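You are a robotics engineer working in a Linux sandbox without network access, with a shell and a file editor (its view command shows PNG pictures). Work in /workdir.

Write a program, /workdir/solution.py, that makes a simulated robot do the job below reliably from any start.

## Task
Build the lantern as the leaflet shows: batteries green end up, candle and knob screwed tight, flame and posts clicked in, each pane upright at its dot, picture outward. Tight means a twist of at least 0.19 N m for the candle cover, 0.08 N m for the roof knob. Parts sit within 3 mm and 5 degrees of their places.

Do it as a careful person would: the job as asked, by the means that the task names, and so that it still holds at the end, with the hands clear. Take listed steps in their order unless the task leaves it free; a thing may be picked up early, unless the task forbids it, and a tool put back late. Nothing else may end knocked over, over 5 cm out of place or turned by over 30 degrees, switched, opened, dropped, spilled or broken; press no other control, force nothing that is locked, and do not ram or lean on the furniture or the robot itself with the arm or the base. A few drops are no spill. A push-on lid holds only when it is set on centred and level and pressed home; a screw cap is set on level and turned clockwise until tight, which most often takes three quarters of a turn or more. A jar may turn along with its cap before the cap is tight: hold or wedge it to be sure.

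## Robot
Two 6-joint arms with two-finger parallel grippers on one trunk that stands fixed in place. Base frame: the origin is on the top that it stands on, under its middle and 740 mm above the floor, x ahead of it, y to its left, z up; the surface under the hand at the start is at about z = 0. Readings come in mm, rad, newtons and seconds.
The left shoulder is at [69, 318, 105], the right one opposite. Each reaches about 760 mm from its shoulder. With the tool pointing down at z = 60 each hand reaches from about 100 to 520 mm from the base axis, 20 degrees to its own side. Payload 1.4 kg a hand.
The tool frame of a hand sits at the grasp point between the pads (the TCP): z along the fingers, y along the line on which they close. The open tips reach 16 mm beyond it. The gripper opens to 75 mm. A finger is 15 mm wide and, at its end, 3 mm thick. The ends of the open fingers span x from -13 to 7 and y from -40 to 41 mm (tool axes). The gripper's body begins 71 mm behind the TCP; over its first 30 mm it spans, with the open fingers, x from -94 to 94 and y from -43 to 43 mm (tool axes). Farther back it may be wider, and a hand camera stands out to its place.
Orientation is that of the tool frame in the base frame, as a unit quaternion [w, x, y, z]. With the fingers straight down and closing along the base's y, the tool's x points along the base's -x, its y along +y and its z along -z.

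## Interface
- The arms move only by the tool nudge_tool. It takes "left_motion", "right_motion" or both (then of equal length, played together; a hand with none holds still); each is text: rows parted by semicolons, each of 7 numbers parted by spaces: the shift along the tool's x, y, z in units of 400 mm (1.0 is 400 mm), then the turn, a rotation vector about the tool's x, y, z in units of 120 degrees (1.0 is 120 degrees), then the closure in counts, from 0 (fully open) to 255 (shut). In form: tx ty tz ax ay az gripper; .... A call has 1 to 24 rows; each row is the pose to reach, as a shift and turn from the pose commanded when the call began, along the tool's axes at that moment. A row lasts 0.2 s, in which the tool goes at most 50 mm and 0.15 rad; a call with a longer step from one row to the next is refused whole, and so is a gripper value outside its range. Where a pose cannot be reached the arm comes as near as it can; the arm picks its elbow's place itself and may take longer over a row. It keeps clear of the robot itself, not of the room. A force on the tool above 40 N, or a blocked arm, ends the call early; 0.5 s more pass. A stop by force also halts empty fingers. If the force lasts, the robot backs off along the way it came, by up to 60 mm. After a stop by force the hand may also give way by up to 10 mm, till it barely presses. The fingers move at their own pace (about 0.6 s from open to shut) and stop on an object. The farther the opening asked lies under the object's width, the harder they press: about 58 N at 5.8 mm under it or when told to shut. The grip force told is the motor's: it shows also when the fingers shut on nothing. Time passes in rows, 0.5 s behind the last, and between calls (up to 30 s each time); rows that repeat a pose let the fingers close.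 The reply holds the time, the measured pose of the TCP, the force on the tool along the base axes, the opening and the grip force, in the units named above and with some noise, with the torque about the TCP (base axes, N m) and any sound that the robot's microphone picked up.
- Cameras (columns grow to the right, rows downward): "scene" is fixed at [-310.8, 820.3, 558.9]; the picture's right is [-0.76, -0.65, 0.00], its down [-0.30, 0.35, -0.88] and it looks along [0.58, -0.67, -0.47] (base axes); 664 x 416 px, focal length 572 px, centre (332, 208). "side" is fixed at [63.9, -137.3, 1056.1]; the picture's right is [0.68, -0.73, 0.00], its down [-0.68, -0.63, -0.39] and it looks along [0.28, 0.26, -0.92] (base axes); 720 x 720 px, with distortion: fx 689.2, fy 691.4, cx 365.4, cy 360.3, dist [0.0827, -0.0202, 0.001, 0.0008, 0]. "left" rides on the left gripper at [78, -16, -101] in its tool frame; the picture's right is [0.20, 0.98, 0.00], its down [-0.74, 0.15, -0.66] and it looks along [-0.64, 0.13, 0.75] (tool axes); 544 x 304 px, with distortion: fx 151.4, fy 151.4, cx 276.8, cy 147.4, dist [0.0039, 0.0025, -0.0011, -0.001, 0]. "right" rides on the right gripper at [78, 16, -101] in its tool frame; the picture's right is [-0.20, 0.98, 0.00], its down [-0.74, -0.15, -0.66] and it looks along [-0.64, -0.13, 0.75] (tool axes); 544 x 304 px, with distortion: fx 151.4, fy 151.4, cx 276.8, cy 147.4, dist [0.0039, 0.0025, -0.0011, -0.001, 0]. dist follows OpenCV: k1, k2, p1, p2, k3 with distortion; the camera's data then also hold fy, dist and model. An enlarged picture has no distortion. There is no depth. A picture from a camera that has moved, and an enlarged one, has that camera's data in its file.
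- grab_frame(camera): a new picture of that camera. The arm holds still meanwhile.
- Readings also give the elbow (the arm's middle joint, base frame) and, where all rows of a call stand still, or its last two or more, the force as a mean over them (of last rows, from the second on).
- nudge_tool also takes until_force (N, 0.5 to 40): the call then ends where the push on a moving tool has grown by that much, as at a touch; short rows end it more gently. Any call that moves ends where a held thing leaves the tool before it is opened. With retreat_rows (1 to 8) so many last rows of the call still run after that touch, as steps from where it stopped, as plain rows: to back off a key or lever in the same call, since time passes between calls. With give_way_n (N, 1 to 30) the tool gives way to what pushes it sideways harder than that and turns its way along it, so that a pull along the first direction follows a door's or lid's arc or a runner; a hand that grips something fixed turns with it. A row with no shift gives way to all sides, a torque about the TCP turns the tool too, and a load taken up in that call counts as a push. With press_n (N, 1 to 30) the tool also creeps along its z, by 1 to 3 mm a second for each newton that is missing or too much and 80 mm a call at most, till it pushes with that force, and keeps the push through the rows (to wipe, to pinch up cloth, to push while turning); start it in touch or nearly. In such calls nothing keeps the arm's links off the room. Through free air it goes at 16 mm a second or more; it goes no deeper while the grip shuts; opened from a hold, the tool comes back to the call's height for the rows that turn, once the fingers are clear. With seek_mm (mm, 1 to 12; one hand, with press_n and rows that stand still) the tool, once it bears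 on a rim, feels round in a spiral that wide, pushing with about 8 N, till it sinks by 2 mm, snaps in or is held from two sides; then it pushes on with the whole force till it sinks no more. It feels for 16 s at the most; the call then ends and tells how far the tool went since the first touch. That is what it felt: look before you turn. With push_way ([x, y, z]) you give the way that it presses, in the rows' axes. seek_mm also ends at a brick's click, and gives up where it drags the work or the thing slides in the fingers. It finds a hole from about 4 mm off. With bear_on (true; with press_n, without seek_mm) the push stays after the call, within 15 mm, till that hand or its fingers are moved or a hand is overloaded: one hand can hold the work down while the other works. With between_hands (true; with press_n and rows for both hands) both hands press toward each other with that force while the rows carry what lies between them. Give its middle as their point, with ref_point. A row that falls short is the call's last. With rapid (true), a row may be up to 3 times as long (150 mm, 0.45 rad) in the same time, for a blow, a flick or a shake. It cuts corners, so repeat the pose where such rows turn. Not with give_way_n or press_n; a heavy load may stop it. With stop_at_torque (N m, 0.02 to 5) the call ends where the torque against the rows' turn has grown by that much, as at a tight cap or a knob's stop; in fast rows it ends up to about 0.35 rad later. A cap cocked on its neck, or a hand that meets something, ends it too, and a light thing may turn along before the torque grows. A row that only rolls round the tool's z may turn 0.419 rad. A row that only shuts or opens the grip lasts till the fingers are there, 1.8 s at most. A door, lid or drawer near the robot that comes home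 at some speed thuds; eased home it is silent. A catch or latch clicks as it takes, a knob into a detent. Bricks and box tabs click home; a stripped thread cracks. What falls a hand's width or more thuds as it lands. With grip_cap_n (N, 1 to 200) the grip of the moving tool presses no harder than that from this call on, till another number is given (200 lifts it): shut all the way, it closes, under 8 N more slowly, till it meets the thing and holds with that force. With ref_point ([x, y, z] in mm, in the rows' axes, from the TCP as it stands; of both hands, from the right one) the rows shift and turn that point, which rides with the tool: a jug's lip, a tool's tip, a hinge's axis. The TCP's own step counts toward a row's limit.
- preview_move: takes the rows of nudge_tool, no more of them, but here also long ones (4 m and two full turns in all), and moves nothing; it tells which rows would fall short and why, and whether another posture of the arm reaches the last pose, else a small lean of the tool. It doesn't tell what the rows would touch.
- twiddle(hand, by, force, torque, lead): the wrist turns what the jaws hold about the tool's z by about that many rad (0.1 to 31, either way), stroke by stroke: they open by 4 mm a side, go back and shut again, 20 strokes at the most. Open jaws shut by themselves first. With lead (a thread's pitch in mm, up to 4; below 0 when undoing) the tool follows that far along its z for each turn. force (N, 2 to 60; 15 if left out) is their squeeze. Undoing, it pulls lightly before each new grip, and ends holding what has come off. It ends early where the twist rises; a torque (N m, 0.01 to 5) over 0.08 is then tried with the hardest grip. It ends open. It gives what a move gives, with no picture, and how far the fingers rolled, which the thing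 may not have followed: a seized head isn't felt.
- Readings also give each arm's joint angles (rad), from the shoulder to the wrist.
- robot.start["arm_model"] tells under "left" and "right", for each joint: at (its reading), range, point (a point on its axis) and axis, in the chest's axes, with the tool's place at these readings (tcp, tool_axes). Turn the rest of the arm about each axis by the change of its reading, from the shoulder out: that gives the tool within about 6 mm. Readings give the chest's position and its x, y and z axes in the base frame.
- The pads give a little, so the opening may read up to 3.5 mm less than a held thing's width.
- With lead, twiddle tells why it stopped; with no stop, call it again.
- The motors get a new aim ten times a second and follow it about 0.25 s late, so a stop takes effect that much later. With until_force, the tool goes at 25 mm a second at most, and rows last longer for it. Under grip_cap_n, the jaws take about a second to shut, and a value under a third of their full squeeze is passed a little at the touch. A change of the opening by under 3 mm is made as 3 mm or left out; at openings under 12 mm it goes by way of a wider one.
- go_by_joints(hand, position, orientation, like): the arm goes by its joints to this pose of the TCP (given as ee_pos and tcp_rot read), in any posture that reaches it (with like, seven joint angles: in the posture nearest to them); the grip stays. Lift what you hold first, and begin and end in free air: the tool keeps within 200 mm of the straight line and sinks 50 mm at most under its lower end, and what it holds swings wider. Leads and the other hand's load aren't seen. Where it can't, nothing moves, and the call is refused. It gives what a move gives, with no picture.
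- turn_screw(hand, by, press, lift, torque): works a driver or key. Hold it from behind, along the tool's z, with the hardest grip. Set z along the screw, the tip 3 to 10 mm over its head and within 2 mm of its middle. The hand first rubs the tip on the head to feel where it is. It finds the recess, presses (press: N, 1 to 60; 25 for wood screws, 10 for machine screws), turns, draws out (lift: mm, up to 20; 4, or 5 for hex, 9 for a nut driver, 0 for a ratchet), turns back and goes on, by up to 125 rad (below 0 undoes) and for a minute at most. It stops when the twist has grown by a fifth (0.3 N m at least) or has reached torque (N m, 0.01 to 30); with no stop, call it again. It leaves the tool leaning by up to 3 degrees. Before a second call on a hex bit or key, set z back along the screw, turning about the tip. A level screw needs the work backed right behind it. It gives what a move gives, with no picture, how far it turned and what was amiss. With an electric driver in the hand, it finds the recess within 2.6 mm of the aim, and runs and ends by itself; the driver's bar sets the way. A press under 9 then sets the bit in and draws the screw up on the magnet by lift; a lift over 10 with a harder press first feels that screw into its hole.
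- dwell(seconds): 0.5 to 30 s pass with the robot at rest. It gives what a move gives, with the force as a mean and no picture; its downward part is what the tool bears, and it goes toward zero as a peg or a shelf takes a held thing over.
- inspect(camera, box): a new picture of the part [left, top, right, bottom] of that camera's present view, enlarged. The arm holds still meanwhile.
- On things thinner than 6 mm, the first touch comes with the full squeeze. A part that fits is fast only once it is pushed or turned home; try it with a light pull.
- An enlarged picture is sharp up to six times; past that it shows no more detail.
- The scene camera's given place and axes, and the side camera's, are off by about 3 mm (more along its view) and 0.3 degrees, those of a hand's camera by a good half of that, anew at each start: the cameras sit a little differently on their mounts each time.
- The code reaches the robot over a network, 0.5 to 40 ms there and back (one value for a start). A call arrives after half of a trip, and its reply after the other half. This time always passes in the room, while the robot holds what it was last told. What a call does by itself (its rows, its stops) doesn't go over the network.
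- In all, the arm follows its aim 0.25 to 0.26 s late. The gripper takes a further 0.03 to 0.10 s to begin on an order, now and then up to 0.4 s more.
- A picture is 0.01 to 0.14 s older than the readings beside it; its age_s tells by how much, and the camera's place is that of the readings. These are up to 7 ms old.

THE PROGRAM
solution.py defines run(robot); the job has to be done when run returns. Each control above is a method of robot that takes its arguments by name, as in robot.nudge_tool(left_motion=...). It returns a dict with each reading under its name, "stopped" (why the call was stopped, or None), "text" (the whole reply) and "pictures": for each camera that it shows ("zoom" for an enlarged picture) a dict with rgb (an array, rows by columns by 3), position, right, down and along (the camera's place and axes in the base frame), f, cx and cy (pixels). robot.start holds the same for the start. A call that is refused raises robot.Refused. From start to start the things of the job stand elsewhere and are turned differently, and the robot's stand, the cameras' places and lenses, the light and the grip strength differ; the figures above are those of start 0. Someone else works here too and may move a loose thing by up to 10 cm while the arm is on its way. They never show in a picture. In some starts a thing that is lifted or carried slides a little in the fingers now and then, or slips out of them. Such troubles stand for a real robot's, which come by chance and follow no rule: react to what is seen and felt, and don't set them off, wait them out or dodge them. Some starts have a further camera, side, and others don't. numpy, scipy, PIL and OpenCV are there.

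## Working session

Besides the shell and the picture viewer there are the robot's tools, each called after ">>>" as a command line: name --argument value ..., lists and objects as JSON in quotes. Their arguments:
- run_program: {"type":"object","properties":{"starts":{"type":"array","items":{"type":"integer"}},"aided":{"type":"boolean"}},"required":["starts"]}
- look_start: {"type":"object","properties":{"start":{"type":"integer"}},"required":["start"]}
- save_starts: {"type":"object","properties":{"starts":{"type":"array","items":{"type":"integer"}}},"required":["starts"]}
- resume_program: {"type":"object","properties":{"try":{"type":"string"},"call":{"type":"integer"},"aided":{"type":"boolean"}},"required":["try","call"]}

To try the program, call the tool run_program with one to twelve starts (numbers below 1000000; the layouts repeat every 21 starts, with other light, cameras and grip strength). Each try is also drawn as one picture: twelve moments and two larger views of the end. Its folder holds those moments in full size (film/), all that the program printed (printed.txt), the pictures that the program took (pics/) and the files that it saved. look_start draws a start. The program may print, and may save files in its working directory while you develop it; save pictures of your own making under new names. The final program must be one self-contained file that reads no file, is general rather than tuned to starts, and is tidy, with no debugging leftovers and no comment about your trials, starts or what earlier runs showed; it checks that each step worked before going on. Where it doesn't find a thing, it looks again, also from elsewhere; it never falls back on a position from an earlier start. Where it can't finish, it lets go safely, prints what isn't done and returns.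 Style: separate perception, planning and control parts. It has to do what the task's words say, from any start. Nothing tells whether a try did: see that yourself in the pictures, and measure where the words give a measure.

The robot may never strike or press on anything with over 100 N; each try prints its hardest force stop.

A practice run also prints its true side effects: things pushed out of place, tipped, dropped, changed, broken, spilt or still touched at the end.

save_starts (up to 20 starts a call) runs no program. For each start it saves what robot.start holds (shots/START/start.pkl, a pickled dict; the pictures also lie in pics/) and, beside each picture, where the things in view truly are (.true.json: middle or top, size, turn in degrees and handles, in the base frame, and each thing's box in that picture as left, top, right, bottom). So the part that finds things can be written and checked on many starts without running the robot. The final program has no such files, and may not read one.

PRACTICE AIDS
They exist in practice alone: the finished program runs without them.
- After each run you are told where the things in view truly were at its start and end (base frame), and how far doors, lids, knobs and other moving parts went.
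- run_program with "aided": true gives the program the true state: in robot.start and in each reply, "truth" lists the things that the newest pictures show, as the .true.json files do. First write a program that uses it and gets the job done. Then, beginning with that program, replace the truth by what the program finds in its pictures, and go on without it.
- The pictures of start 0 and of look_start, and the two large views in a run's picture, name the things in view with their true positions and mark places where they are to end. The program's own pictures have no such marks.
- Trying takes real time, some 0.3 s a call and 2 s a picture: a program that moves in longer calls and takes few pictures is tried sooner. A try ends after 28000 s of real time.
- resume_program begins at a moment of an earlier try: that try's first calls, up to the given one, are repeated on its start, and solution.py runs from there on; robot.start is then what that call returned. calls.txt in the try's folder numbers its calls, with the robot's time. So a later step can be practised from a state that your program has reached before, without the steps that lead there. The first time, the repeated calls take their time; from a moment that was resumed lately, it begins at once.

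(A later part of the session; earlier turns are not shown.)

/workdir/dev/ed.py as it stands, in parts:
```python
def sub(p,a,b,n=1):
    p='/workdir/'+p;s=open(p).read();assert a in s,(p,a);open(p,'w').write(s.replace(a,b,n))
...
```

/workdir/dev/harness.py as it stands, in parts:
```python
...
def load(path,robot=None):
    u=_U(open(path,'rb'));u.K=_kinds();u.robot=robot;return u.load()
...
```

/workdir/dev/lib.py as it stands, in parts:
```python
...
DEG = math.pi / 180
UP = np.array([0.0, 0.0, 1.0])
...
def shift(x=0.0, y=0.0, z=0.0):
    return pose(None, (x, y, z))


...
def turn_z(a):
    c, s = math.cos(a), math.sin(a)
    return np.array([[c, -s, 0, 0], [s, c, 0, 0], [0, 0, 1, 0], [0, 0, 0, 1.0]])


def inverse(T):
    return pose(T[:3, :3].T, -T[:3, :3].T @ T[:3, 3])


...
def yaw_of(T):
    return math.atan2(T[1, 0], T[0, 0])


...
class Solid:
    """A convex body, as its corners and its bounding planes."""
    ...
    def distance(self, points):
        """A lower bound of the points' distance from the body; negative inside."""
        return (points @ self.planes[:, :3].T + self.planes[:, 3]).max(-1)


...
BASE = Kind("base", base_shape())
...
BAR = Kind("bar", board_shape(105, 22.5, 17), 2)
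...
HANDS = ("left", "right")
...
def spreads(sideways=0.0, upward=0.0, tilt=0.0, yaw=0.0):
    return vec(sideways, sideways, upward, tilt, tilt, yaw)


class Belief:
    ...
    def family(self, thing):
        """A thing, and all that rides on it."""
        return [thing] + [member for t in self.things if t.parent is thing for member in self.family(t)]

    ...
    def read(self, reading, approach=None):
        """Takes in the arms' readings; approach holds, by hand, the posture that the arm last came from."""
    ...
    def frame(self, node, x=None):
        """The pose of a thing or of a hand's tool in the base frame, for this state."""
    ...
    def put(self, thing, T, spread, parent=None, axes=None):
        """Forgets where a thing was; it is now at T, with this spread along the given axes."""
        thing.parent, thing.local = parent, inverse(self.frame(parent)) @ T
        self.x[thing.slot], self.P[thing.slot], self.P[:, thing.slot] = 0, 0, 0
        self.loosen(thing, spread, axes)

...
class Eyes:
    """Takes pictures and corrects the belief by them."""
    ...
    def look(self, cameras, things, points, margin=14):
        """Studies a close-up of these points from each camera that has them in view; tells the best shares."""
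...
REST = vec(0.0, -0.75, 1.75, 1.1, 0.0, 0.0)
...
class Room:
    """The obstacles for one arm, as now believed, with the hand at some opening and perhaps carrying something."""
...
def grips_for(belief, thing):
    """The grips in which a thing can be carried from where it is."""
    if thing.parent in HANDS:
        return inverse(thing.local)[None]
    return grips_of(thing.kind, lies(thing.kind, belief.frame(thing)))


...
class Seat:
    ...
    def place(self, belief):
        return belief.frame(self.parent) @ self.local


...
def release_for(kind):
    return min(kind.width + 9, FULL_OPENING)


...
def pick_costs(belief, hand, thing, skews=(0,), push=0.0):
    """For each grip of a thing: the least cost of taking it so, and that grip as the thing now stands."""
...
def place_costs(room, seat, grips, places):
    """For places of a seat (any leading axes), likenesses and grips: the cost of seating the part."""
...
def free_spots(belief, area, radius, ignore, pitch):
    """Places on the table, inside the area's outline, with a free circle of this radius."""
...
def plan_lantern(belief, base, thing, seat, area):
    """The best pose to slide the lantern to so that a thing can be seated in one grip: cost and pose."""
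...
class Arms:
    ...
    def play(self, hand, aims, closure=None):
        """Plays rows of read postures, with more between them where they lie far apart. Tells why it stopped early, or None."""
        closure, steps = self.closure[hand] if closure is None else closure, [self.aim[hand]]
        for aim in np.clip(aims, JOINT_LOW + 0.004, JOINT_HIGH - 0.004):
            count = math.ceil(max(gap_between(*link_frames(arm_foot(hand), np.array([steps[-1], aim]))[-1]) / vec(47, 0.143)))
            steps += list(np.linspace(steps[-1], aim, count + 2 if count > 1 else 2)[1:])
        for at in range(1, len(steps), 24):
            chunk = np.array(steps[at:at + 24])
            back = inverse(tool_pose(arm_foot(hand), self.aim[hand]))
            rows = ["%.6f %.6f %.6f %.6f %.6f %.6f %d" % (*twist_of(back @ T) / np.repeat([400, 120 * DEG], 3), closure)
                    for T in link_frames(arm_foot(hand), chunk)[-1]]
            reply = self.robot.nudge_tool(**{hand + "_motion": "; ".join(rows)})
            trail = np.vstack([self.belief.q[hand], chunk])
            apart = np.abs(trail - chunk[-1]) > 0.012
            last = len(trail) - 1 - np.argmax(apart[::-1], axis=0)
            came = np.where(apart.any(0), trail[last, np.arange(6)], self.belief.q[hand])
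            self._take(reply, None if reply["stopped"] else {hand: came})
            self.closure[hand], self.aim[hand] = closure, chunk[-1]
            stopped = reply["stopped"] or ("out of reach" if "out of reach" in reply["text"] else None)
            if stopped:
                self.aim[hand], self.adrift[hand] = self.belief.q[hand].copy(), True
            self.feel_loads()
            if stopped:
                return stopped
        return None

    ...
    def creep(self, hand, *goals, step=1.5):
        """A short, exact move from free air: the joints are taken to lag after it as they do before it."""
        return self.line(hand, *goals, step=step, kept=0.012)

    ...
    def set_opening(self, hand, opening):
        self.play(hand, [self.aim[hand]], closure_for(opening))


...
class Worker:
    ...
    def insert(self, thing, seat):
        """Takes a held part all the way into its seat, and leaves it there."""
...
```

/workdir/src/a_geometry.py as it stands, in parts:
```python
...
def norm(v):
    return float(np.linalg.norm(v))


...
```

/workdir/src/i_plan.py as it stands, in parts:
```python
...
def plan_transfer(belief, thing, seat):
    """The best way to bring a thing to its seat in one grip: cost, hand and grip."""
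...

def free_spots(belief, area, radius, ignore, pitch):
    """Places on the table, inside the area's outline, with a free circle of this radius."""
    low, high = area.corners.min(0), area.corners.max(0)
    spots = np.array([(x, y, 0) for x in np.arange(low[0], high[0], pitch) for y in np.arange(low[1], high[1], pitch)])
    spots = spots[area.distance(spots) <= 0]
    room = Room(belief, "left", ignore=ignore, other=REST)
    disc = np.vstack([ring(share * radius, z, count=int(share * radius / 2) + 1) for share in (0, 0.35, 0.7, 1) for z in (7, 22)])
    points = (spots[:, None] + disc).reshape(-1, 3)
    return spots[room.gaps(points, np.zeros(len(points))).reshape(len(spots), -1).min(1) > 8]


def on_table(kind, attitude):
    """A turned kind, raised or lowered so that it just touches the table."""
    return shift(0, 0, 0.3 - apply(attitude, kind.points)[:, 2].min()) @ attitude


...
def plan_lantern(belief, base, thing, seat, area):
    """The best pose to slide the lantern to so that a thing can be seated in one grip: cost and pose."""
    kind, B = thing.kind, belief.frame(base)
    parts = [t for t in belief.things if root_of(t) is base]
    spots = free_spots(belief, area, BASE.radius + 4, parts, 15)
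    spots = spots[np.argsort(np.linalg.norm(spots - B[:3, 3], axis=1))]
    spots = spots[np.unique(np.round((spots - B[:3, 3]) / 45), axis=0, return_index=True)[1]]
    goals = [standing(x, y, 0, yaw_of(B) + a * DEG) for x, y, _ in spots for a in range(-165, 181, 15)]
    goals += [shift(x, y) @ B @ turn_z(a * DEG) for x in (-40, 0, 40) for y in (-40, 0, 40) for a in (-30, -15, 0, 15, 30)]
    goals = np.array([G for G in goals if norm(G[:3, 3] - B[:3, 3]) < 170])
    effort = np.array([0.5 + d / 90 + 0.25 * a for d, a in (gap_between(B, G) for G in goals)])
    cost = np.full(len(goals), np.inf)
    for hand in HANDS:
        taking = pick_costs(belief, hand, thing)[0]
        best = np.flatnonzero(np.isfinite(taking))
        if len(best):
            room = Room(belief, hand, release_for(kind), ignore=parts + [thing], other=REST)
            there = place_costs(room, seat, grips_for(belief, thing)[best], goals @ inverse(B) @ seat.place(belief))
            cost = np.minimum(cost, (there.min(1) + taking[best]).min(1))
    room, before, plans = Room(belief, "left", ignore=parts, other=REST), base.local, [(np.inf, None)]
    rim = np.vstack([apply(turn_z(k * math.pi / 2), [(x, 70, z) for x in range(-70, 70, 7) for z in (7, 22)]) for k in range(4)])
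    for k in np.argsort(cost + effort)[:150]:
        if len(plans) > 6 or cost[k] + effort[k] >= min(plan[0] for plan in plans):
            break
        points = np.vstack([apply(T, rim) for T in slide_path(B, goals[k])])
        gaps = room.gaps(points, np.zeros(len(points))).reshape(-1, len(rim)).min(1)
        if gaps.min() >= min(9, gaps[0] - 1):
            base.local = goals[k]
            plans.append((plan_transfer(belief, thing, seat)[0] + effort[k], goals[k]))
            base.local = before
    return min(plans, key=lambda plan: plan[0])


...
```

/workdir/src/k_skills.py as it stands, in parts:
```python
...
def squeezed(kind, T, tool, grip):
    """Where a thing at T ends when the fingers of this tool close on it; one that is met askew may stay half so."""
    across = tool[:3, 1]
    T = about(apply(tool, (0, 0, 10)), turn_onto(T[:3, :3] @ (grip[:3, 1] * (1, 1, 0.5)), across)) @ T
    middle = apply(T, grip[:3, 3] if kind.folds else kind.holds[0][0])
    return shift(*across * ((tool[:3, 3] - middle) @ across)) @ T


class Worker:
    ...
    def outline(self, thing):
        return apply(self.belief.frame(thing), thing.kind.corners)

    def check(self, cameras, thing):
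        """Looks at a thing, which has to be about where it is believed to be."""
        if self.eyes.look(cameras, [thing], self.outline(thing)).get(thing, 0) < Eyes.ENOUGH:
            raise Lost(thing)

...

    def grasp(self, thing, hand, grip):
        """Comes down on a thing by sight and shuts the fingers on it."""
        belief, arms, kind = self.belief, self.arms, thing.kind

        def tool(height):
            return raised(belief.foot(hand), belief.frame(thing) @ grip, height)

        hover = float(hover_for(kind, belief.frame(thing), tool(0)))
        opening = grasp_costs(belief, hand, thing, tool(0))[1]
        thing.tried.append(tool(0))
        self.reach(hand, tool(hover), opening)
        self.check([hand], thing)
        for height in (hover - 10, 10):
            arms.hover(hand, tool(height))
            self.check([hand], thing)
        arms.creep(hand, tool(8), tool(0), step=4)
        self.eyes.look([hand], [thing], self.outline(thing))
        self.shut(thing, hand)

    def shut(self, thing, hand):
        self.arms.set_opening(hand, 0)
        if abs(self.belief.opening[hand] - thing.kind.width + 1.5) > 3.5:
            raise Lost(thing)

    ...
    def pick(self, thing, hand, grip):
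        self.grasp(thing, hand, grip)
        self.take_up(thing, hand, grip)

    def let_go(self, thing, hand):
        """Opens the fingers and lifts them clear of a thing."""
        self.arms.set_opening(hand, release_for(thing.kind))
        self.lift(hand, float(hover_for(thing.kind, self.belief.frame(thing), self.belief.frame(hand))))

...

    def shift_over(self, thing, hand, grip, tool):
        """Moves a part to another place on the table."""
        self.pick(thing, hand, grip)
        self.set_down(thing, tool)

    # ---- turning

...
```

View /workdir/view/top.png

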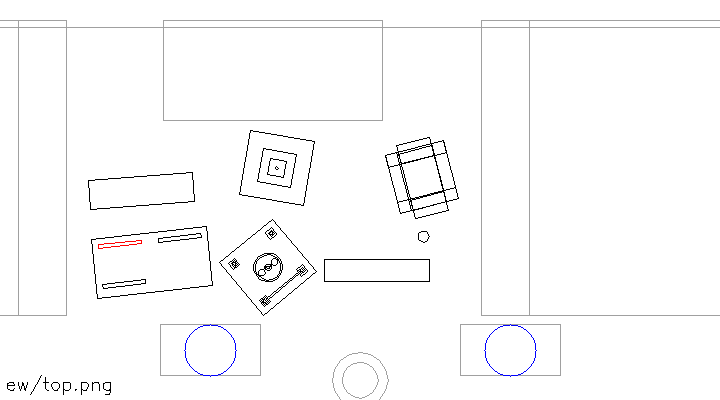

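```bash
cd /tmp/w; cat > p2.py <<'E'
import sys,json;sys.path.insert(0,'/workdir/dev')
from lib import *;import harness as H,tp
np.set_printoptions(precision=1,suppress=True,linewidth=200)
b,seat=H.load('/workdir/runs/035_start161/cp/622.pkl')
thing=[t for t in b.things if t.kind is seat.kind][0];base=seat.parent
spots = np.array([b.frame(t)[:3, 3] * (1, 1, 0) for t in b.things if t.kind is not BAR])
area = Solid(np.vstack([spots - 9 * UP, spots + 9 * UP]))
print('base',b.frame(base)[:3,3],yaw_of(b.frame(base))/DEG,'pane',b.frame(thing)[:3,3],yaw_of(b.frame(thing))/DEG)
for h in HANDS: print(h,pick_costs(b,h,thing)[0])
parts=b.family(base)
sp=free_spots(b,area,BASE.radius+4,parts,15);print(len(sp),sp[:,:2].T)
B=b.frame(base)
taking=pick_costs(b,'left',thing)[0];G=grips_for(b,thing)
room = Room(b, 'left', release_for(thing.kind), ignore=parts + [thing], other=REST)
for dx,dy in((0,0),(20,0),(0,-30),(40,0),(70,-50),(100,-150)):
    goals=np.array([shift(dx,dy)@B@turn_z(a*DEG) for a in range(-165,181,15)])
    c=place_costs(room,seat,G,goals@inverse(B)@seat.place(b))
    print(dx,dy,(c.min(1)+taking).min(1))
print(plan_lantern(b,base,thing,seat,area))
E
python p2.py
```

```text
base [225.2 183.6   0. ] -50.409496005329004 pane [268.9 479.6   5. ] -83.82136126412584
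left [ inf  inf  inf  inf  inf  inf  inf  inf  inf  inf  inf  inf  inf  inf  inf  inf  inf  inf  inf  inf  inf  inf  inf  inf  inf  inf  inf  inf  inf  inf  inf  inf  inf  inf  inf  inf  inf  inf  inf
  inf  inf  inf  0.3  0.2  0.2  inf  inf  inf  inf  0.3  0.2  0.2  1.1  inf  inf  inf  0.3  0.2  0.2  0.2 31.2  inf  inf  0.3  0.2  0.2  inf  inf  inf  inf  0.3  0.2  0.2  1.1  inf  inf  inf  0.3
  0.2  0.2  0.2 31.3  inf  inf]
right [inf inf inf inf inf inf inf inf inf inf inf inf inf inf inf inf inf inf inf inf inf inf inf inf inf inf inf inf inf inf inf inf inf inf inf inf inf inf inf inf inf inf inf inf inf inf inf inf inf
 inf inf inf inf inf inf inf inf inf inf inf inf inf inf inf inf inf inf inf inf inf inf inf inf inf inf inf inf inf inf inf inf inf inf inf]
2 [[232.8 247.8]
 [187.6 187.6]]
0 0 [inf inf inf inf inf inf inf inf inf inf inf inf inf inf inf inf 1.7 1.  0.6 0.7 1.1 2.3 inf inf]
20 0 [inf inf inf inf inf inf inf inf inf inf inf inf inf inf inf inf 1.6 0.8 0.5 0.4 0.7 1.7 inf inf]
0 -30 [inf inf inf inf inf inf inf inf inf inf inf inf inf inf inf 2.  1.1 0.6 0.4 0.5 1.2 3.2 inf inf]
40 0 [ inf  inf  inf  inf  inf  inf  inf  inf  inf  inf  inf  inf  inf  inf  inf  inf  1.6  0.7  0.4  0.3  0.5  1.2 33.5  inf]
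70 -50 [ inf  inf  inf  inf  inf  inf  inf  inf  inf  inf  inf  inf  inf  inf  inf  2.8  0.9  0.3  0.3  0.2  0.3  1.  33.5  inf]
100 -150 [inf inf inf inf inf inf inf inf inf inf inf inf inf inf inf 2.8 0.8 0.3 0.3 0.3 0.7 2.2 inf inf]
(np.float64(1.6657908210549188), array([[  0.6,  -0.8,   0. , 232.8],
       [  0.8,   0.6,   0. , 187.6],
       [  0. ,   0. ,   1. ,   0. ],
       [  0. ,   0. ,   0. ,   1. ]]))
```

```bash
cd /workdir; awk '/plan flame/,/CP 398/' runs/035_start176/log.txt | cut -c1-170 | sed -e 's/nudge_tool//' | awk '!/^  v/ || /flame/' | head -75; cd /tmp/w; cat > p1.py <<'E'
import sys,json;sys.path.insert(0,'/workdir/dev')
from lib import *;import harness as H,tp
b,seat=H.load(sys.argv[1])
tp.top(b,'/workdir/view/top.png',[t for t in b.things if t.kind is seat.kind][0])
E
python p1.py /workdir/runs/035_start176/cp/327.pkl
```

```text
     plan flame [('shift_over', 22.2)] ['right' '85']
  c321 t266.4  left rows10  pos [258.8, 300.7, 327.4] F [0.1, 0.1, 2.9] M [0.0, 0.06, -0.02] w 75.0 0.0  
  c322 t271.0  right rows20  pos [146.6, -328.6, 54.7] F [-0.2, -0.4, 2.1] M [0.04, 0.06, -0.01] w 38.4 0.0  
  v0323_105 right f886 flame:1.00 n [10] chi 0.8
  c324 t272.0  right rows1  pos [144.8, -324.5, 44.2] F [-0.7, 2.1, 1.2] M [-0.04, 0.08, -0.01] w 38.4 0.0  
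  v0325_106 right f850 flame:1.00 n [10] chi 0.7
  c326 t273.0  right rows2  pos [139.8, -320.1, 29.3] F [0.8, -0.9, 0.9] M [-0.01, 0.07, -0.02] w 38.4 0.0  
     TROUBLE flame Lost('lost sight of the flame')
check:2320 < grasp:2403 < pick:2431 < shift_over:2623 < advance:2956 < complete:2889
=== CP 327 t273 real484 cpu31 trouble
  c328 t274.7  right rows17  pos [139.3, -319.1, 62.2] F [-1.6, 0.3, -1.5] M [-0.04, 0.04, 0.03] w 38.4 0.0  right hand out of reach, approached as far as the a
  c329 t275.7  left rows1  pos [257.6, 299.5, 327.8] F [0.3, 2.8, 2.4] M [0.03, 0.07, -0.1] w 75.0 0.1  
  c331 t277.7  right rows7  pos [260.0, -314.9, 137.8] F [0.6, 0.6, 0.7] M [-0.06, 0.05, 0.05] w 38.4 0.0  
     bearings  ['top frame', 'roof'] [97.18 59.41] [113  24] 1.6
     sight top frame 0.97 113 [ 473.64 -469.33   17.94]
     sight roof 0.59 24 [ 468.97 -173.09    0.21]
     sight bar 1.0 27 [ 263.66 -387.79    0.13]
     sight flame 0.83 46 [ 127.25 -321.83    5.79]
  c341 t279.1  left rows1  pos [257.5, 299.5, 327.8] F [0.4, 1.4, 1.9] M [-0.02, 0.02, -0.03] w 75.0 0.1  
  c342 t281.9  right rows11  pos [208.4, -459.4, 100.4] F [-0.1, 1.4, -1.3] M [-0.05, -0.03, 0.06] w 38.4 0.1  
     bearings  ['base'] [85.35] [84] 1.6
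     sight base 0.85 84 [ 245.45 -155.98   -0.05]
     sight bar 1.0 47 [ 263.73 -387.71    0.15]
     sight knob 0.61 24 [ 178.7  -484.1     0.08]
     sight flame 0.91 47 [ 127.58 -321.56    5.99]
     plan flame [('shift_over', 24.1)] ['right' '85']
  c352 t287.4  right rows18  pos [153.1, -330.6, 55.4] F [-0.8, -0.2, 0.0] M [0.04, 0.01, -0.02] w 38.4 0.0  
  v0353_108 right f886 flame:1.00 n [18] chi 0.1
  c354 t288.2  right rows1  pos [147.9, -326.7, 45.6] F [-0.1, -1.1, 1.2] M [0.07, 0.02, -0.02] w 38.4 0.0  
  v0355_109 right f850 flame:1.00 n [13] chi 0.1
  c356 t289.2  right rows2  pos [143.4, -322.4, 29.3] F [0.4, -1.6, 1.1] M [0.06, 0.06, 0.02] w 38.4 0.0  
  v0357_110 right f792 flame:1.00 n [9] chi 0.2
  c358 t290.5  right rows3  pos [143.8, -322.6, 18.5] F [-1.2, -1.5, 1.4] M [0.05, 0.05, 0.04] w 38.4 0.0  
  v0359_111 right f736 flame:1.00 n [14] chi 0.0
  c360 t291.5  right rows1  pos [144.0, -322.9, 18.4] F [0.2, -0.2, 0.1] M [0.0, 0.03, 0.0] w 0.0 40.0  
     TROUBLE flame Lost('lost sight of the flame')
shut:2411 < grasp:2406 < pick:2431 < shift_over:2623 < advance:2956 < complete:2889
=== CP 360 t292 real513 cpu33 trouble
  c361 t292.4  right rows1  pos [142.9, -322.4, 17.8] F [0.9, -0.1, -0.4] M [-0.01, 0.02, -0.02] w 14.1 0.1  
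  c362 t296.4  right rows17  pos [146.1, -322.1, 149.5] F [-0.7, 0.7, -0.9] M [0.01, 0.04, 0.0] w 14.1 0.1  
  c363 t297.2  left rows1  pos [257.6, 299.5, 327.5] F [0.2, 0.3, 0.9] M [0.02, 0.07, -0.03] w 75.0 0.1  
  c364 t299.4  right rows8  pos [258.6, -315.1, 136.9] F [-1.3, 0.5, -1.0] M [0.02, 0.0, 0.02] w 14.1 0.1  
     bearings  ['top frame', 'roof'] [96.36 62.1 ] [116  23] 0.9
     sight top frame 0.96 116 [ 473.81 -469.36   17.94]
     sight roof 0.62 23 [ 469.14 -173.16    0.21]
     sight bar 1.0 15 [ 263.78 -387.75    0.16]
     hunch flame 0.89 [ 108.45 -229.95    6.1 ]
     hunch flame 0.45 [ 114.65 -267.83    6.1 ]
     hunch flame 0.43 [ 122.15 -246.18    8.  ]
     sight flame 0.81 47 [ 107.42 -231.34    5.8 ]
  c374 t300.9  left rows1  pos [257.6, 299.5, 327.5] F [0.2, 0.5, 1.2] M [0.01, 0.02, 0.01] w 75.0 0.1  
  c375 t305.1  right rows18  pos [198.8, -391.6, 74.5] F [1.6, -0.7, -0.4] M [-0.01, -0.05, -0.02] w 14.1 0.0  
     bearings  ['base', 'pane rack', 'post rack'] [90.42 80.7  90.16] [237 234 240] 9.0
     sight base 0.9 237 [ 245.37 -155.92   -0.02]
     sight pane rack 0.81 234 [341.16  87.29   0.09]
     sight post rack 0.9 240 [535.96  95.69  -0.23]
     sight bar 0.91 36 [ 263.77 -387.79    0.16]
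     sight knob 0.69 41 [ 179.74 -484.38    0.51]
  c385 t307.0  left rows1  pos [257.6, 299.5, 327.5] F [-0.3, 0.5, -0.1] M [-0.03, -0.02, 0.0] w 75.0 0.0  
  c386 t310.6  right rows15  pos [89.5, -75.2, 136.0] F [-0.1, -2.0, -1.5] M [-0.01, -0.05, 0.02] w 14.1 0.1  
     bearings  ['roof'] [92.58] [18] 0.7
     sight roof 0.93 18 [ 469.45 -173.29    0.23]
     sight bar 0.7 32 [ 263.78 -387.81    0.17]
     sight flame 0.96 49 [ 107.58 -231.36    4.65]
     plan flame [('shift_over', 60.5)] ['right' '84']
  c396 t314.3  right rows9  pos [124.4, -240.2, 55.9] F [-0.5, -0.3, 0.6] M [0.02, 0.0, 0.01] w 31.1 0.1  
  v0397_112 right f808 flame:0.98 n [47] chi 0.2
  c398 t315.1  right rows1  pos [123.6, -239.9, 51.6] F [0.9, -1.9, 2.8] M [-0.01, 0.07, 0.05] w 31.1 0.1  right hand out of reach, approached as far as the arm
     TROUBLE flame Trouble('the right hand was stopped: out of reach')
hover:2259 < grasp:2402 < pick:2431 < shift_over:2623 < advance:2956 < complete:2889
=== CP 398 t315 real552 cpu36 trouble
     plan flame [('shift_over', 62.2)] ['right' '84']
  c401 t318.4 go_by_joints right rows1  pos [123.4, -240.5, 60.8] F [0.2, -0.3, 0.5] M [0.0, -0.01, 0.0] w 31.1 0.1  
  c402 t319.2  right rows1  pos [123.9, -239.0, 54.4] F [1.2, -0.9, 1.5] M [-0.01, 0.05, 0.02] w 31.1 0.0  
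  v0403_113 right f800 flame:1.00 n [47] chi 0.1
```

View /workdir/view/top.png

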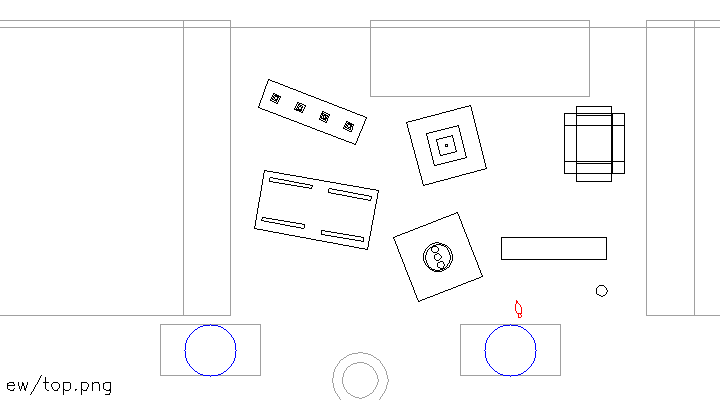

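```bash
cd /workdir; sed -n 47,156p src/g_eyes.py; head -20 src/a_geometry.py
```

```text
        size = vec(lens.width, lens.height)
        border = margin * lens.focal[0] / local[seen, 2].min()
        low, high = pixels[seen].min(0) - border, pixels[seen].max(0) + border
        half = size / 2 * np.clip(((high - low) / size).max(), 1 / 6, 1)
        middle = np.clip((low + high) / 2, half, size - half)
        return self.part(camera, np.concatenate([middle - half, middle + half]))

    def screens(self, camera, x=None):
        """What may hide something from a camera: bodies in its frame, and the arms' balls."""
        belief = self.belief
        back = inverse(belief.frame(belief.cameras[camera], x))
        things = belief.things + [finger for hand in HANDS for finger in belief.fingers[hand].values()]
        bodies = {thing: (back @ belief.frame(thing, x), thing.kind.shape.solids, thing.kind.skin) for thing in things}
        bodies.update({hand: (back @ belief.frame(hand, x), PALM, 2.0) for hand in HANDS})
        centres, radii = (np.concatenate(a) for a in zip(*([b[-COARSE_BALLS:] for b in belief.balls(hand)] for hand in HANDS)))
        centres = apply(back, centres)
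        outside = np.linalg.norm(centres, axis=1) > radii + 3
        return bodies, (centres[outside], radii[outside])

    def sees(self, camera, points, but=()):
        """Which of these points a camera has in view."""
        local = apply(inverse(self.eye(camera)), points)
        bodies, balls = self.screens(camera)
        covered = hidden(local, [body for thing, body in bodies.items() if thing not in but], balls)
        return self.lenses[camera].inside(self.lenses[camera].project(local), 4) & ~covered

    def study(self, view, things, jolts=True):
        """Corrects the belief by a picture. Tells for each thing in view the share of its edges that were found."""
        shares, things, tried = {}, list(things), set()
        if view is None:
            return shares
        fit, K = self.fit(view, things)
        while True:
            seen = {t: share for t, share, count in zip(things, fit.support, fit.counts) if count >= 8}
            shares.update(seen)
            if not seen:
                return shares
            worst = min(seen, key=seen.get)
            if jolts and seen[worst] < self.GOOD and root_of(worst) not in tried:
                tried.add(root_of(worst))
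                fit, K = self.second_opinion(view, things, worst, fit, K)
            elif seen[worst] >= self.ENOUGH:
                self.accept(fit, K)
                return shares
            elif len(seen) > 1:
                things = [t for t in seen if t is not worst]
                fit, K = self.fit(view, things)
            else:
                return shares

    def accept(self, fit, K, only=None):
        """Takes a fit into the belief; or only what it tells of some things."""
        change, gain = K @ fit.x, K @ (np.eye(len(fit.x)) - fit.cov) @ K.T
        if only:
            others = np.ones(len(change), bool)
            for thing in only:
                others[thing.slot] = False
            change[others], gain[np.ix_(others, others)] = 0, 0
        self.belief.correct(change, gain)

    def second_opinion(self, view, things, suspect, fit, K):
        """Fits again under each guess at what has shifted, and keeps the one that explains much more."""
        belief, k, guesses = self.belief, things.index(suspect), []
        if view.camera in HANDS and len({root_of(t) for t, count in zip(things, fit.counts) if count >= 8}) > 1:
            guesses.append((belief.shake, view.camera))
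        guesses.append((belief.jolt, suspect))
        if root_of(suspect) is not suspect and not suspect.fixed:
            guesses.append((belief.unsettle, suspect))
        before, least = belief.P, max(fit.support[k] + 0.14, 0.58)
        best = fit.score + 7, before, fit, K
        for allow, subject in guesses:
            belief.P = before.copy()
            allow(subject)
            other, other_K = self.fit(view, things)
            if other.support[k] > least and other.score > best[0]:
                trace("jolted", allow.__name__, suspect.kind.name, fit.support[k], other.support[k], fit.score, other.score)
                best = other.score + 3, belief.P, other, other_K
        belief.P = best[1]
        return best[2:]

    def fit(self, view, things):
        """Fits things to a picture. Gives the fit, and how the state follows from its unknowns."""
        belief, camera = self.belief, self.belief.cameras[view.camera]
        middles = [shift(*t.kind.middle) for t in things]
        weight = np.tile(vec(1, 1, 1, 50, 50, 50), len(things))
        G = np.vstack([belief.slope(t, camera, belief.frame(t) @ M) for t, M in zip(things, middles)]) * weight[:, None]
        blur = (np.tile(self.BLUR, len(things)) * weight) ** 2
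        values, vectors = np.linalg.eigh(G @ belief.P @ G.T + np.diag(blur))
        standard = vectors / np.sqrt(values)
        K, B = belief.P @ G.T @ standard, (blur / weight)[:, None] * standard

        def places(u):
            x = belief.x + K @ u
            back = inverse(belief.frame(camera, x))
            return [back @ belief.frame(t, x) @ M @ nudge_of(b) @ inverse(M) for t, M, b in zip(things, middles, (B @ u).reshape(-1, 6))]

        def screens(u):
            bodies, balls = self.screens(view.camera, x=belief.x + K @ u)
            return [([body for other, body in bodies.items() if other is not t], balls) for t in things]

        return Fit([(view, t.kind.shape) for t in things], places, screens, len(values)), K

    def look(self, cameras, things, points, margin=14):
        """Studies a close-up of these points from each camera that has them in view; tells the best shares."""
        best = {}
        for camera in cameras:
            if camera in self.lenses and self.sees(camera, points, but=things).any():
                for thing, share in self.study(self.close_up(camera, points, margin), things).items():
                    best[thing] = max(best.get(thing, 0), share)
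        return best
"""Builds the lantern kit with a two-armed robot.

Parts of this file: geometry, models of the parts and of the robot, perception,
planning, control, and the job itself.  Lengths are in mm and angles in rad;
a pose is a 4 x 4 matrix.
"""
import contextlib
import itertools
import math

import cv2
import numpy as np
from scipy.sparse.csgraph import dijkstra
from scipy.spatial import ConvexHull
from scipy.spatial.distance import cdist
from scipy.spatial.transform import Rotation

# ============================================================================
# Geometry
# ============================================================================
```

```bash
cd /workdir; cat src/l_scout.py; ls dev
```

```text
# ============================================================================
# Control: taking the cameras round the table
# ============================================================================

class Scout:
    """Moves the hands' cameras until all things have been found."""

    def __init__(self, belief, eyes, arms):
        self.belief, self.eyes, self.arms = belief, eyes, arms
        self.finder = Finder(belief, eyes)
        self.fixed = [camera for camera in eyes.lenses if camera not in HANDS]
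        self.visits = []

    def study_fingers(self, hand):
        points = apply(self.belief.frame(hand), box_corners((-20, 7), (-55, 55), (-30, 16)))
        self.eyes.study(self.eyes.close_up(hand, points, 5), self.belief.fingers[hand].values(), jolts=False)

    def survey(self):
        """Finds the whole kit."""
        belief, arms, finder = self.belief, self.arms, self.finder
        for hand in HANDS:
            arms.anchor(hand)
            arms.follow(hand, [belief.posture(hand) - vec(0, 0.5, 0, 0, 0, 0), REST], closure=0)
        for hand in HANDS:
            for k, posture in enumerate(SURVEY):
                arms.go(hand, posture * vec(SIDE[hand], 1, 1, 1, SIDE[hand], SIDE[hand]), margin=36)
                finder.scan(self.eyes.panorama(hand))
                if k < 3:
                    self.study_fingers(hand)
            arms.go(hand, REST)
        for camera in self.fixed:
            finder.scan(self.eyes.panorama(camera))
        tried = []
        while finder.missing() and len(tried) < 24:
            doubtful = [t for kind in finder.missing() for t in finder.loose(kind) if not finder.sure(t) and tried.count(t) < 3]
            tried.append(doubtful[0] if doubtful else None)
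            self.peek(apply(belief.frame(tried[-1]), tried[-1].kind.middle) if doubtful else self.least_seen())
        if finder.missing():
            raise Trouble("not found: " + ", ".join(kind.name for kind in finder.missing()))
        finder.settle()

    def least_seen(self, centre=None, reach=160.0):
        """The spot that the cameras have seen least of, near a centre or near any known thing."""
        centres = [self.belief.frame(t)[:3, 3] for t in self.finder.loose() if t.kind is not BAR] if centre is None else [centre]
        beyond = np.maximum(cdist(TABLE_SPOTS, centres or [np.zeros(3)]).min(1) - reach, 0)
        best = np.argmin(self.finder.covered + beyond / 120)
        self.finder.covered += 0.5 * (np.linalg.norm(TABLE_SPOTS - TABLE_SPOTS[best], axis=1) < 70)
        return TABLE_SPOTS[best]

    def go_to_see(self, point, distance, steepness, ignore):
        """Brings a hand's camera to see a point from a side that has not been tried. Tells which hand, if any."""
        belief = self.belief
        earlier = unit(np.reshape([eye for spot, eye in self.visits if norm(spot - point) < 80], (-1, 3)) - point)

        def wish(offsets):
            lengths, ways = np.linalg.norm(offsets, axis=1), unit(offsets)
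            again = np.maximum((ways @ earlier.T).max(1, initial=0) - 0.8, 0)
            return ((lengths - distance) / 90) ** 2 + (np.maximum(steepness - ways[:, 2], 0) / 0.15) ** 2 + 25 * again

        near = "left" if point[1] > 0 else "right"
        for hand in sorted(HANDS, key=lambda h: (belief.held(h) is not None, h != near)):
            goal = viewpoint(self.eyes, hand, [point], wish, Room(belief, hand, other=REST), ignore=ignore, margin=40)
            if goal is not None:
                self.arms.go(OTHER[hand], REST)
                self.arms.go(hand, goal, margin=36)
                self.visits.append((point, self.eyes.eye(hand)[:3, 3]))
                return hand
        return None

    def peek(self, point, reach=0.0):
        """Scans the table round a point."""
        belief = self.belief
        ignore = [t for t in belief.things if root_of(t).lost or norm(apply(belief.frame(t), t.kind.middle) - point) < 30]
        hand = self.go_to_see(point, 280, 0.72, ignore)
        if hand:
            self.finder.scan(self.eyes.panorama(hand), reach)

    def behold(self, thing):
        """Tells whether a thing shows on its parent, from one of several sides."""
        self.visits = []
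        for _ in range(3):
            T = self.belief.frame(thing)
            hand = self.go_to_see(apply(T, thing.kind.middle + 0.3 * thing.kind.high * UP), 200, 0.4, [thing])
            if hand and self.eyes.look([hand], [thing, thing.parent], apply(T, thing.kind.corners), 30).get(thing, 0) >= 0.5:
                return True
        return False

    def recover(self, thing):
        """Finds again a thing on the table that has been moved or has fallen."""
        belief, finder = self.belief, self.finder
        last = belief.frame(thing)[:3, 3] * (1, 1, 0) + 10 * UP
        if thing.kind not in QUARRIES:
            raise Trouble(f"the {thing.kind.name} has fallen and cannot be taken up")
        thing.sightings, finder.covered[:], self.visits = [], 0, []
        belief.jolt(thing)
        for attempt in range(16):
            reach = 135 if attempt < 2 else 260 if attempt < 6 else 900
            if not thing.lost:
                self.peek(apply(belief.frame(thing), thing.kind.middle), reach)
            elif attempt in (2, 6):
                for hand in HANDS:
                    self.arms.go(hand, REST)
                for camera in self.fixed:
                    finder.scan(self.eyes.panorama(camera), reach)
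            else:
                self.peek(self.least_seen(last, reach / 2) if attempt else last, reach)
            if not thing.lost and finder.sure(thing):
                return finder.rest(thing)
        raise Trouble(f"the {thing.kind.name} is not to be found")
__pycache__
aided.py
build.sh
cache
cal1.pkl
cal1.py
cal2.py
cal3.py
cal4.py
cal5.py
draw.py
ed.py
exp_batt.py
exp_cover.py
exp_fric.py
exp_fric2.py
exp_job.py
exp_screw.py
exp_self.py
exp_survey.py
fa.py
fb.py
fr.py
grip1.py
harness.py
k0.py
lg
lib.py
ls
lt
pics.py
prof.py
pv.py
reach.py
refine.py
resume.txt
scene.py
shapes.py
sheet.py
sv.py
t1.py
t2.py
t3.py
t4.py
t5.py
t6.py
t7.py
tf.py
tg.py
tp.py
truth.py
vb.py
vz.py
whole.py
why.py
```

```bash
cd /workdir && cat > /tmp/w/e3.py <<'E'
import sys;sys.path.insert(0,'/workdir/dev')
from ed import *
sub('src/a_geometry.py','from scipy.sparse','from scipy.ndimage import distance_transform_edt\nfrom scipy.sparse')
s=open('/workdir/src/i_plan.py').read()
a=s.index('def free_spots');b=s.index('def on_table')
s=s[:a]+'''def free_spots(belief, area, radius, ignore, pitch):
    """Places on the table, inside the area's outline, with a free circle of this radius: the roomiest in each square of a pitch."""
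    low, high = area.corners.min(0) - radius - 20, area.corners.max(0) + radius + 20
    x, y = np.meshgrid(np.arange(low[0], high[0], 3), np.arange(low[1], high[1], 3))
    spots, room = np.column_stack([x.ravel(), y.ravel(), np.zeros(x.size)]), Room(belief, "left", ignore=ignore, other=REST)
    gaps = np.min([room.gaps(spots + z * UP, np.zeros(len(spots))) for z in (7, 22)], 0)
    free = 3 * distance_transform_edt(gaps.reshape(x.shape) > 1.5).ravel()
    order = np.argsort(-free)
    spots = spots[order[(free[order] > radius + 8) & (area.distance(spots[order]) <= 0)]]
    return spots[np.unique(spots // pitch, axis=0, return_index=True)[1]]


'''+s[b:]
open('/workdir/src/i_plan.py','w').write(s)
sub('src/i_plan.py','''    spots = free_spots(belief, area, BASE.radius + 4, parts, 15)
    spots = spots[np.argsort(np.linalg.norm(spots - B[:3, 3], axis=1))]
    spots = spots[np.unique(np.round((spots - B[:3, 3]) / 45), axis=0, return_index=True)[1]]
''','''    spots = np.vstack([B[:3, 3], free_spots(belief, area, BASE.radius - 4, parts, 36)])
''')
sub('src/i_plan.py','''    for k in np.argsort(cost + effort)[:150]:''','''    for k in np.argsort(cost + effort)[:400]:''')
sub('src/i_plan.py','''        if gaps.min() >= min(9, gaps[0] - 1):
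            base.local = goals[k]
            plans.append((plan_transfer(belief, thing, seat)[0] + effort[k], goals[k]))
''','''        if gaps.min() >= min(3, gaps[0] - 1):
            base.local = goals[k]
            plans.append((plan_transfer(belief, thing, seat)[0] + effort[k] + max(min(10, gaps[0] - 1) - gaps.min(), 0) / 2, goals[k]))
''')
sub('src/i_plan.py','if len(plans) > 6 or','if len(plans) > 12 or')
sub('src/k_skills.py','''    def check(self, cameras, thing):
        """Looks at a thing, which has to be about where it is believed to be."""
        if self.eyes.look(cameras, [thing], self.outline(thing)).get(thing, 0) < Eyes.ENOUGH:''','''    def check(self, cameras, thing, may_hide=False):
        """Looks at a thing, which has to be about where it is believed to be."""
        if self.eyes.look(cameras, [thing], self.outline(thing)).get(thing, may_hide) < Eyes.ENOUGH:''')
sub('src/k_skills.py','''    def grasp(self, thing, hand, grip):
        """Comes down on a thing by sight and shuts the fingers on it."""
''','''    def straddle(self, thing, hand, grip):
        """Comes down on a thing by sight, with the fingers open."""
''')
sub('src/k_skills.py','''            self.check([hand], thing)
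        arms.creep(hand, tool(8), tool(0), step=4)
        self.eyes.look([hand], [thing], self.outline(thing))
        self.shut(thing, hand)
''','''            self.check([hand], thing, may_hide=True)
        arms.creep(hand, tool(8), tool(0), step=4)
        self.eyes.look([hand], [thing], self.outline(thing))

    def grasp(self, thing, hand, grip):
        self.straddle(thing, hand, grip)
        self.shut(thing, hand)
''')
sub('src/k_skills.py','''        """Moves a part to another place on the table."""
        self.pick(thing, hand, grip)
''','''        """Moves a part to another place on the table."""
        if abs(grip[2, 1]) > 0.55:
            return self.square_up(thing, hand, grip)
        self.pick(thing, hand, grip)
''')
sub('src/k_skills.py','''    def shift_over(self''','''    def square_up(self, thing, hand, grip):
        """Turns a lying part that is met askew by nearly shutting the fingers on it; a squeeze might shoot it away."""
        belief, kind = self.belief, thing.kind
        self.straddle(thing, hand, grip)
        for gap in (12, 7, 2):
            self.arms.set_opening(hand, kind.width + gap)
        belief.put(thing, on_table(kind, squeezed(kind, belief.frame(thing), belief.frame(hand), grip)), spreads(4, 0.3, 0.02, 0.4))
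        self.let_go(thing, hand)
        self.check([hand], thing)

    def shift_over(self''')
E
python /tmp/w/e3.py && dev/build.sh; cd /tmp/w; python p2.py | tail -4; cd /workdir; export OMP_NUM_THREADS=1; python dev/tp.py 2>&1 | cut -c1-260
```

```text
(np.float64(1.605255092268559), array([[  0.6,  -0.8,   0. , 225.2],
       [  0.8,   0.6,   0. , 183.6],
       [  0. ,   0. ,   1. ,   0. ],
       [  0. ,   0. ,   0. ,   1. ]]))
1 L 1 cpu10 midL0.1 secL0.5 thiL0.6 canL0.3 flaL6.0 posL0.2 posL0.2 posL1.3 posL0.3 SLIDE(65,30) girL4.2 SLIDE(0,90) fisL0.3 SLIDE(0,75) floL0.3 SLIDE(0,90) butL0.7 topR0.2 rooL0.6 knoR4.2
105 L 0 cpu14 midL0.1 secL0.8 thiR0.5 canL0.1 flaL5.9 posL0.2 posL0.1 posL0.1 posL0.2 SLIDE(0,105) girL0.2 SLIDE(0,90) fisL0.2 SLIDE(0,90) floL0.1 SLIDE(49,90) butL0.5 topR0.2 rooL0.4 knoL3.8
108 L 3 cpu6 midL0.1 secL0.3 thiL0.5 canL0.1 flaL5.5 posL0.5 posL0.2 posL0.3 posL0.3 girL2.4 SLIDE(20,90) fisL0.3 SLIDE(0,90) floL0.3 SLIDE(0,45) butL1.3 topL0.3 rooL0.5 knoL3.8
107 L 2 cpu16 midL0.1 secR0.5 thiL0.7 canL0.1 flaR10.5 STOP90 flaR4.0 posL0.1 posL0.6 posL0.2 posL0.2 SLIDE(0,90) girL0.4 SLIDE(0,90) fisL0.3 SLIDE(0,90) floL0.3 SLIDE(0,90) butL0.8 topR0.2 rooL0.5 knoL4.0
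109 L 4 cpu9 midR0.1 secR0.4 thiR0.9 canR0.1 flaR4.5 posL0.1 posL0.2 posL0.1 posL0.1 girL0.3 SLIDE(14,30) fisL1.2 SLIDE(4,120) floL0.3 SLIDE(4,75) butL0.5 topR0.1 rooR0.6 knoR3.7
110 L 5 cpu9 midL0.1 secL0.5 thiL0.5 canL0.1 flaL4.7 posL0.1 posL0.1 posL0.2 posL0.3 SLIDE(21,90) girL0.3 SLIDE(0,90) fisL0.3 SLIDE(0,90) floL0.2 SLIDE(0,90) butL0.4 topL0.2 rooL0.5 knoL35.9
111 L 6 cpu17 midL0.1 secL0.5 thiR0.5 canR0.2 flaR4.5 posL0.1 posL0.1 posL0.1 posL0.1 SLIDE(0,75) girL1.9 SLIDE(0,90) fisL0.3 SLIDE(0,45) floL0.3 SLIDE(0,105) butL0.3 topR0.2 rooL0.8 knoL3.9
112 L 7 cpu18 midL0.1 secL0.8 thiR0.5 canL0.1 flaR4.4 posL0.1 posL0.1 posL0.1 posL0.1 SLIDE(36,90) girL0.3 SLIDE(0,90) fisL0.2 SLIDE(0,90) floL0.2 SLIDE(0,90) butL0.3 topL0.1 rooL0.7 knoR9.3 STOP26 knoL3.8
115 L 10 cpu7 midR0.1 secR0.4 thiR0.5 canR0.1 flaR12.0 STOP90 flaR4.3 posL0.1 posL0.1 posL0.1 posL0.1 girL0.3 SLIDE(0,120) fisL1.0 SLIDE(0,60) floL1.4 butR0.4 topR0.1 rooR0.5 knoR3.8
114 L 9 cpu14 midR0.1 secR0.7 thiR0.3 canR0.1 flaR11.4 STOP90 flaR5.3 posL0.3 posL0.2 posL0.2 posL0.5 SLIDE(22,90) girL1.0 SLIDE(0,90) fisL0.6 SLIDE(0,135) floR0.2 SLIDE(0,75) butR0.3 topR0.1 rooR0.5 knoR4.0
116 L 11 cpu15 midL0.1 secL0.3 thiL0.7 canL0.1 flaL10.3 STOP90 flaR4.3 posL0.1 posL0.1 posL0.1 posL0.1 SLIDE(49,60) girL0.7 SLIDE(0,60) fisL0.3 SLIDE(0,90) floL0.3 butL1.7 topR0.2 rooL0.6 knoL3.6
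117 L 12 cpu12 midL0.1 secL0.4 thiL0.7 canL0.1 flaR11.7 STOP90 flaR4.0 posL0.2 posL0.1 posL0.2 posL0.1 SLIDE(55,105) girL1.9 SLIDE(0,120) fisL0.3 SLIDE(0,90) floL0.3 SLIDE(0,90) butL1.4 topR0.1 rooL0.5 knoL3.9
119 L 14 cpu10 midL0.1 secL1.0 thiR0.9 canL0.1 flaL5.8 posL0.1 posL0.1 posL0.1 posL0.6 SLIDE(15,90) girL2.0 SLIDE(0,120) fisL0.4 SLIDE(0,90) floL0.4 SLIDE(0,105) butL1.1 topL0.1 rooL0.8 knoL4.1
120 L 15 cpu7 midR0.1 secR0.5 thiR2.6 canR0.1 flaR4.5 posL0.2 posL0.2 posL0.2 posL0.2 girL0.6 SLIDE(0,60) fisL1.0 SLIDE(0,90) floL1.6 SLIDE(0,90) butL0.5 topR0.1 rooR0.6 knoR3.8
118 L 13 cpu21 midL0.1 secL0.7 thiR0.6 canL0.1 flaL10.4 STOP90 flaR4.1 posL0.2 posL0.1 posL0.1 posL0.6 SLIDE(40,30) girL0.9 SLIDE(18,120) fisL0.3 SLIDE(0,75) floL0.4 SLIDE(0,45) butL1.4 topL0.1 rooL0.6 knoL4.0
122 L 17 cpu14 midR0.1 secR0.4 thiR0.6 canR0.1 flaR4.9 posL0.2 posR0.2 posR0.3 posL0.3 girR2.3 SLIDE(46,0) fisL0.9 SLIDE(0,120) floR0.2 SLIDE(0,45) butL0.9 topR0.1 rooR0.5 knoR3.6
121 L 16 cpu18 midL0.1 secL0.5 thiL0.4 canL0.1 flaR10.4 STOP90 flaR4.2 posL0.2 posL0.2 posL0.2 posL0.7 SLIDE(48,105) girL0.2 SLIDE(0,90) fisL0.2 SLIDE(0,90) floL0.2 SLIDE(0,90) butL0.3 topL0.2 rooL0.5 knoL3.9
124 L 19 cpu8 midR0.1 secR0.4 thiL0.4 canR0.1 flaR2.8 posL0.1 posL0.1 posL0.2 posL0.2 girL0.3 SLIDE(0,105) fisL0.6 SLIDE(0,60) floL0.7 SLIDE(0,45) butL0.4 topR0.1 rooR0.5 knoR3.7
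123 L 18 cpu9 midL0.1 secL0.7 thiR1.3 canL0.2 flaL5.6 posL0.1 posL0.2 SLIDE(0,60) posL0.3 posL0.2 SLIDE(23,105) girL0.9 SLIDE(0,90) fisL1.7 SLIDE(0,90) floL1.4 SLIDE(0,75) butL1.1 topR0.2 rooL0.5 knoR3.9
125 L 20 cpu27 midL0.1 secL0.7 thiR0.5 canL0.2 flaL10.1 STOP90 flaR4.0 posL0.1 posL0.1 posL0.1 posL0.1 girL2.5 SLIDE(31,120) fisL0.4 SLIDE(0,30) floL0.4 butL1.5 topR0.2 rooL0.7 knoR4.2
multiprocessing.pool.RemoteTraceback: 
"""
Traceback (most recent call last):
  File "/workdir/dev/lib.py", line 2911, in complete
    self.advance(seat)
    ~~~~~~~~~~~~^^^^^^
  File "/workdir/dev/lib.py", line 2978, in advance
    return skill(*arguments)
  File "/workdir/dev/lib.py", line 2643, in shift_over
    return self.square_up(thing, hand, grip)
           ~~~~~~~~~~~~~~^^^^^^^^^^^^^^^^^^^
  File "/workdir/dev/lib.py", line 2633, in square_up
    self.straddle(thing, hand, grip)
    ~~~~~~~~~~~~~^^^^^^^^^^^^^^^^^^^
  File "/workdir/dev/lib.py", line 2403, in straddle
    self.reach(hand, tool(hover), opening)
    ~~~~~~~~~~^^^^^^^^^^^^^^^^^^^^^^^^^^^^
  File "/workdir/dev/lib.py", line 2387, in reach
    goal = self.arms.postures_for(hand, tool)[0]
           ^^^^^^^^^^^^^^^^^^^^^^
AttributeError: 'NoneType' object has no attribute 'postures_for'

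During handling of the above exception, another exception occurred:

Traceback (most recent call last):
  File "/workdir/dev/tp.py", line 66, in one
    j.mend=mend;j.build()
                ~~~~~~~^^
  File "/workdir/dev/lib.py", line 2887, in build
    self.complete(seat)
    ~~~~~~~~~~~~~^^^^^^
  File "/workdir/dev/lib.py", line 2912, in complete
    except (Trouble, self.arms.robot.Refused) as trouble:
                     ^^^^^^^^^
AttributeError: 'Job' object has no attribute 'arms'
"""

The above exception was the direct cause of the following exception:

Traceback (most recent call last):
  File "/workdir/dev/tp.py", line 71, in <module>
    with mp.Pool(2) as p: p.map(one,S,1)
                          ~~~~~^^^^^^^^^
AttributeError: 'Job' object has no attribute 'arms'
```

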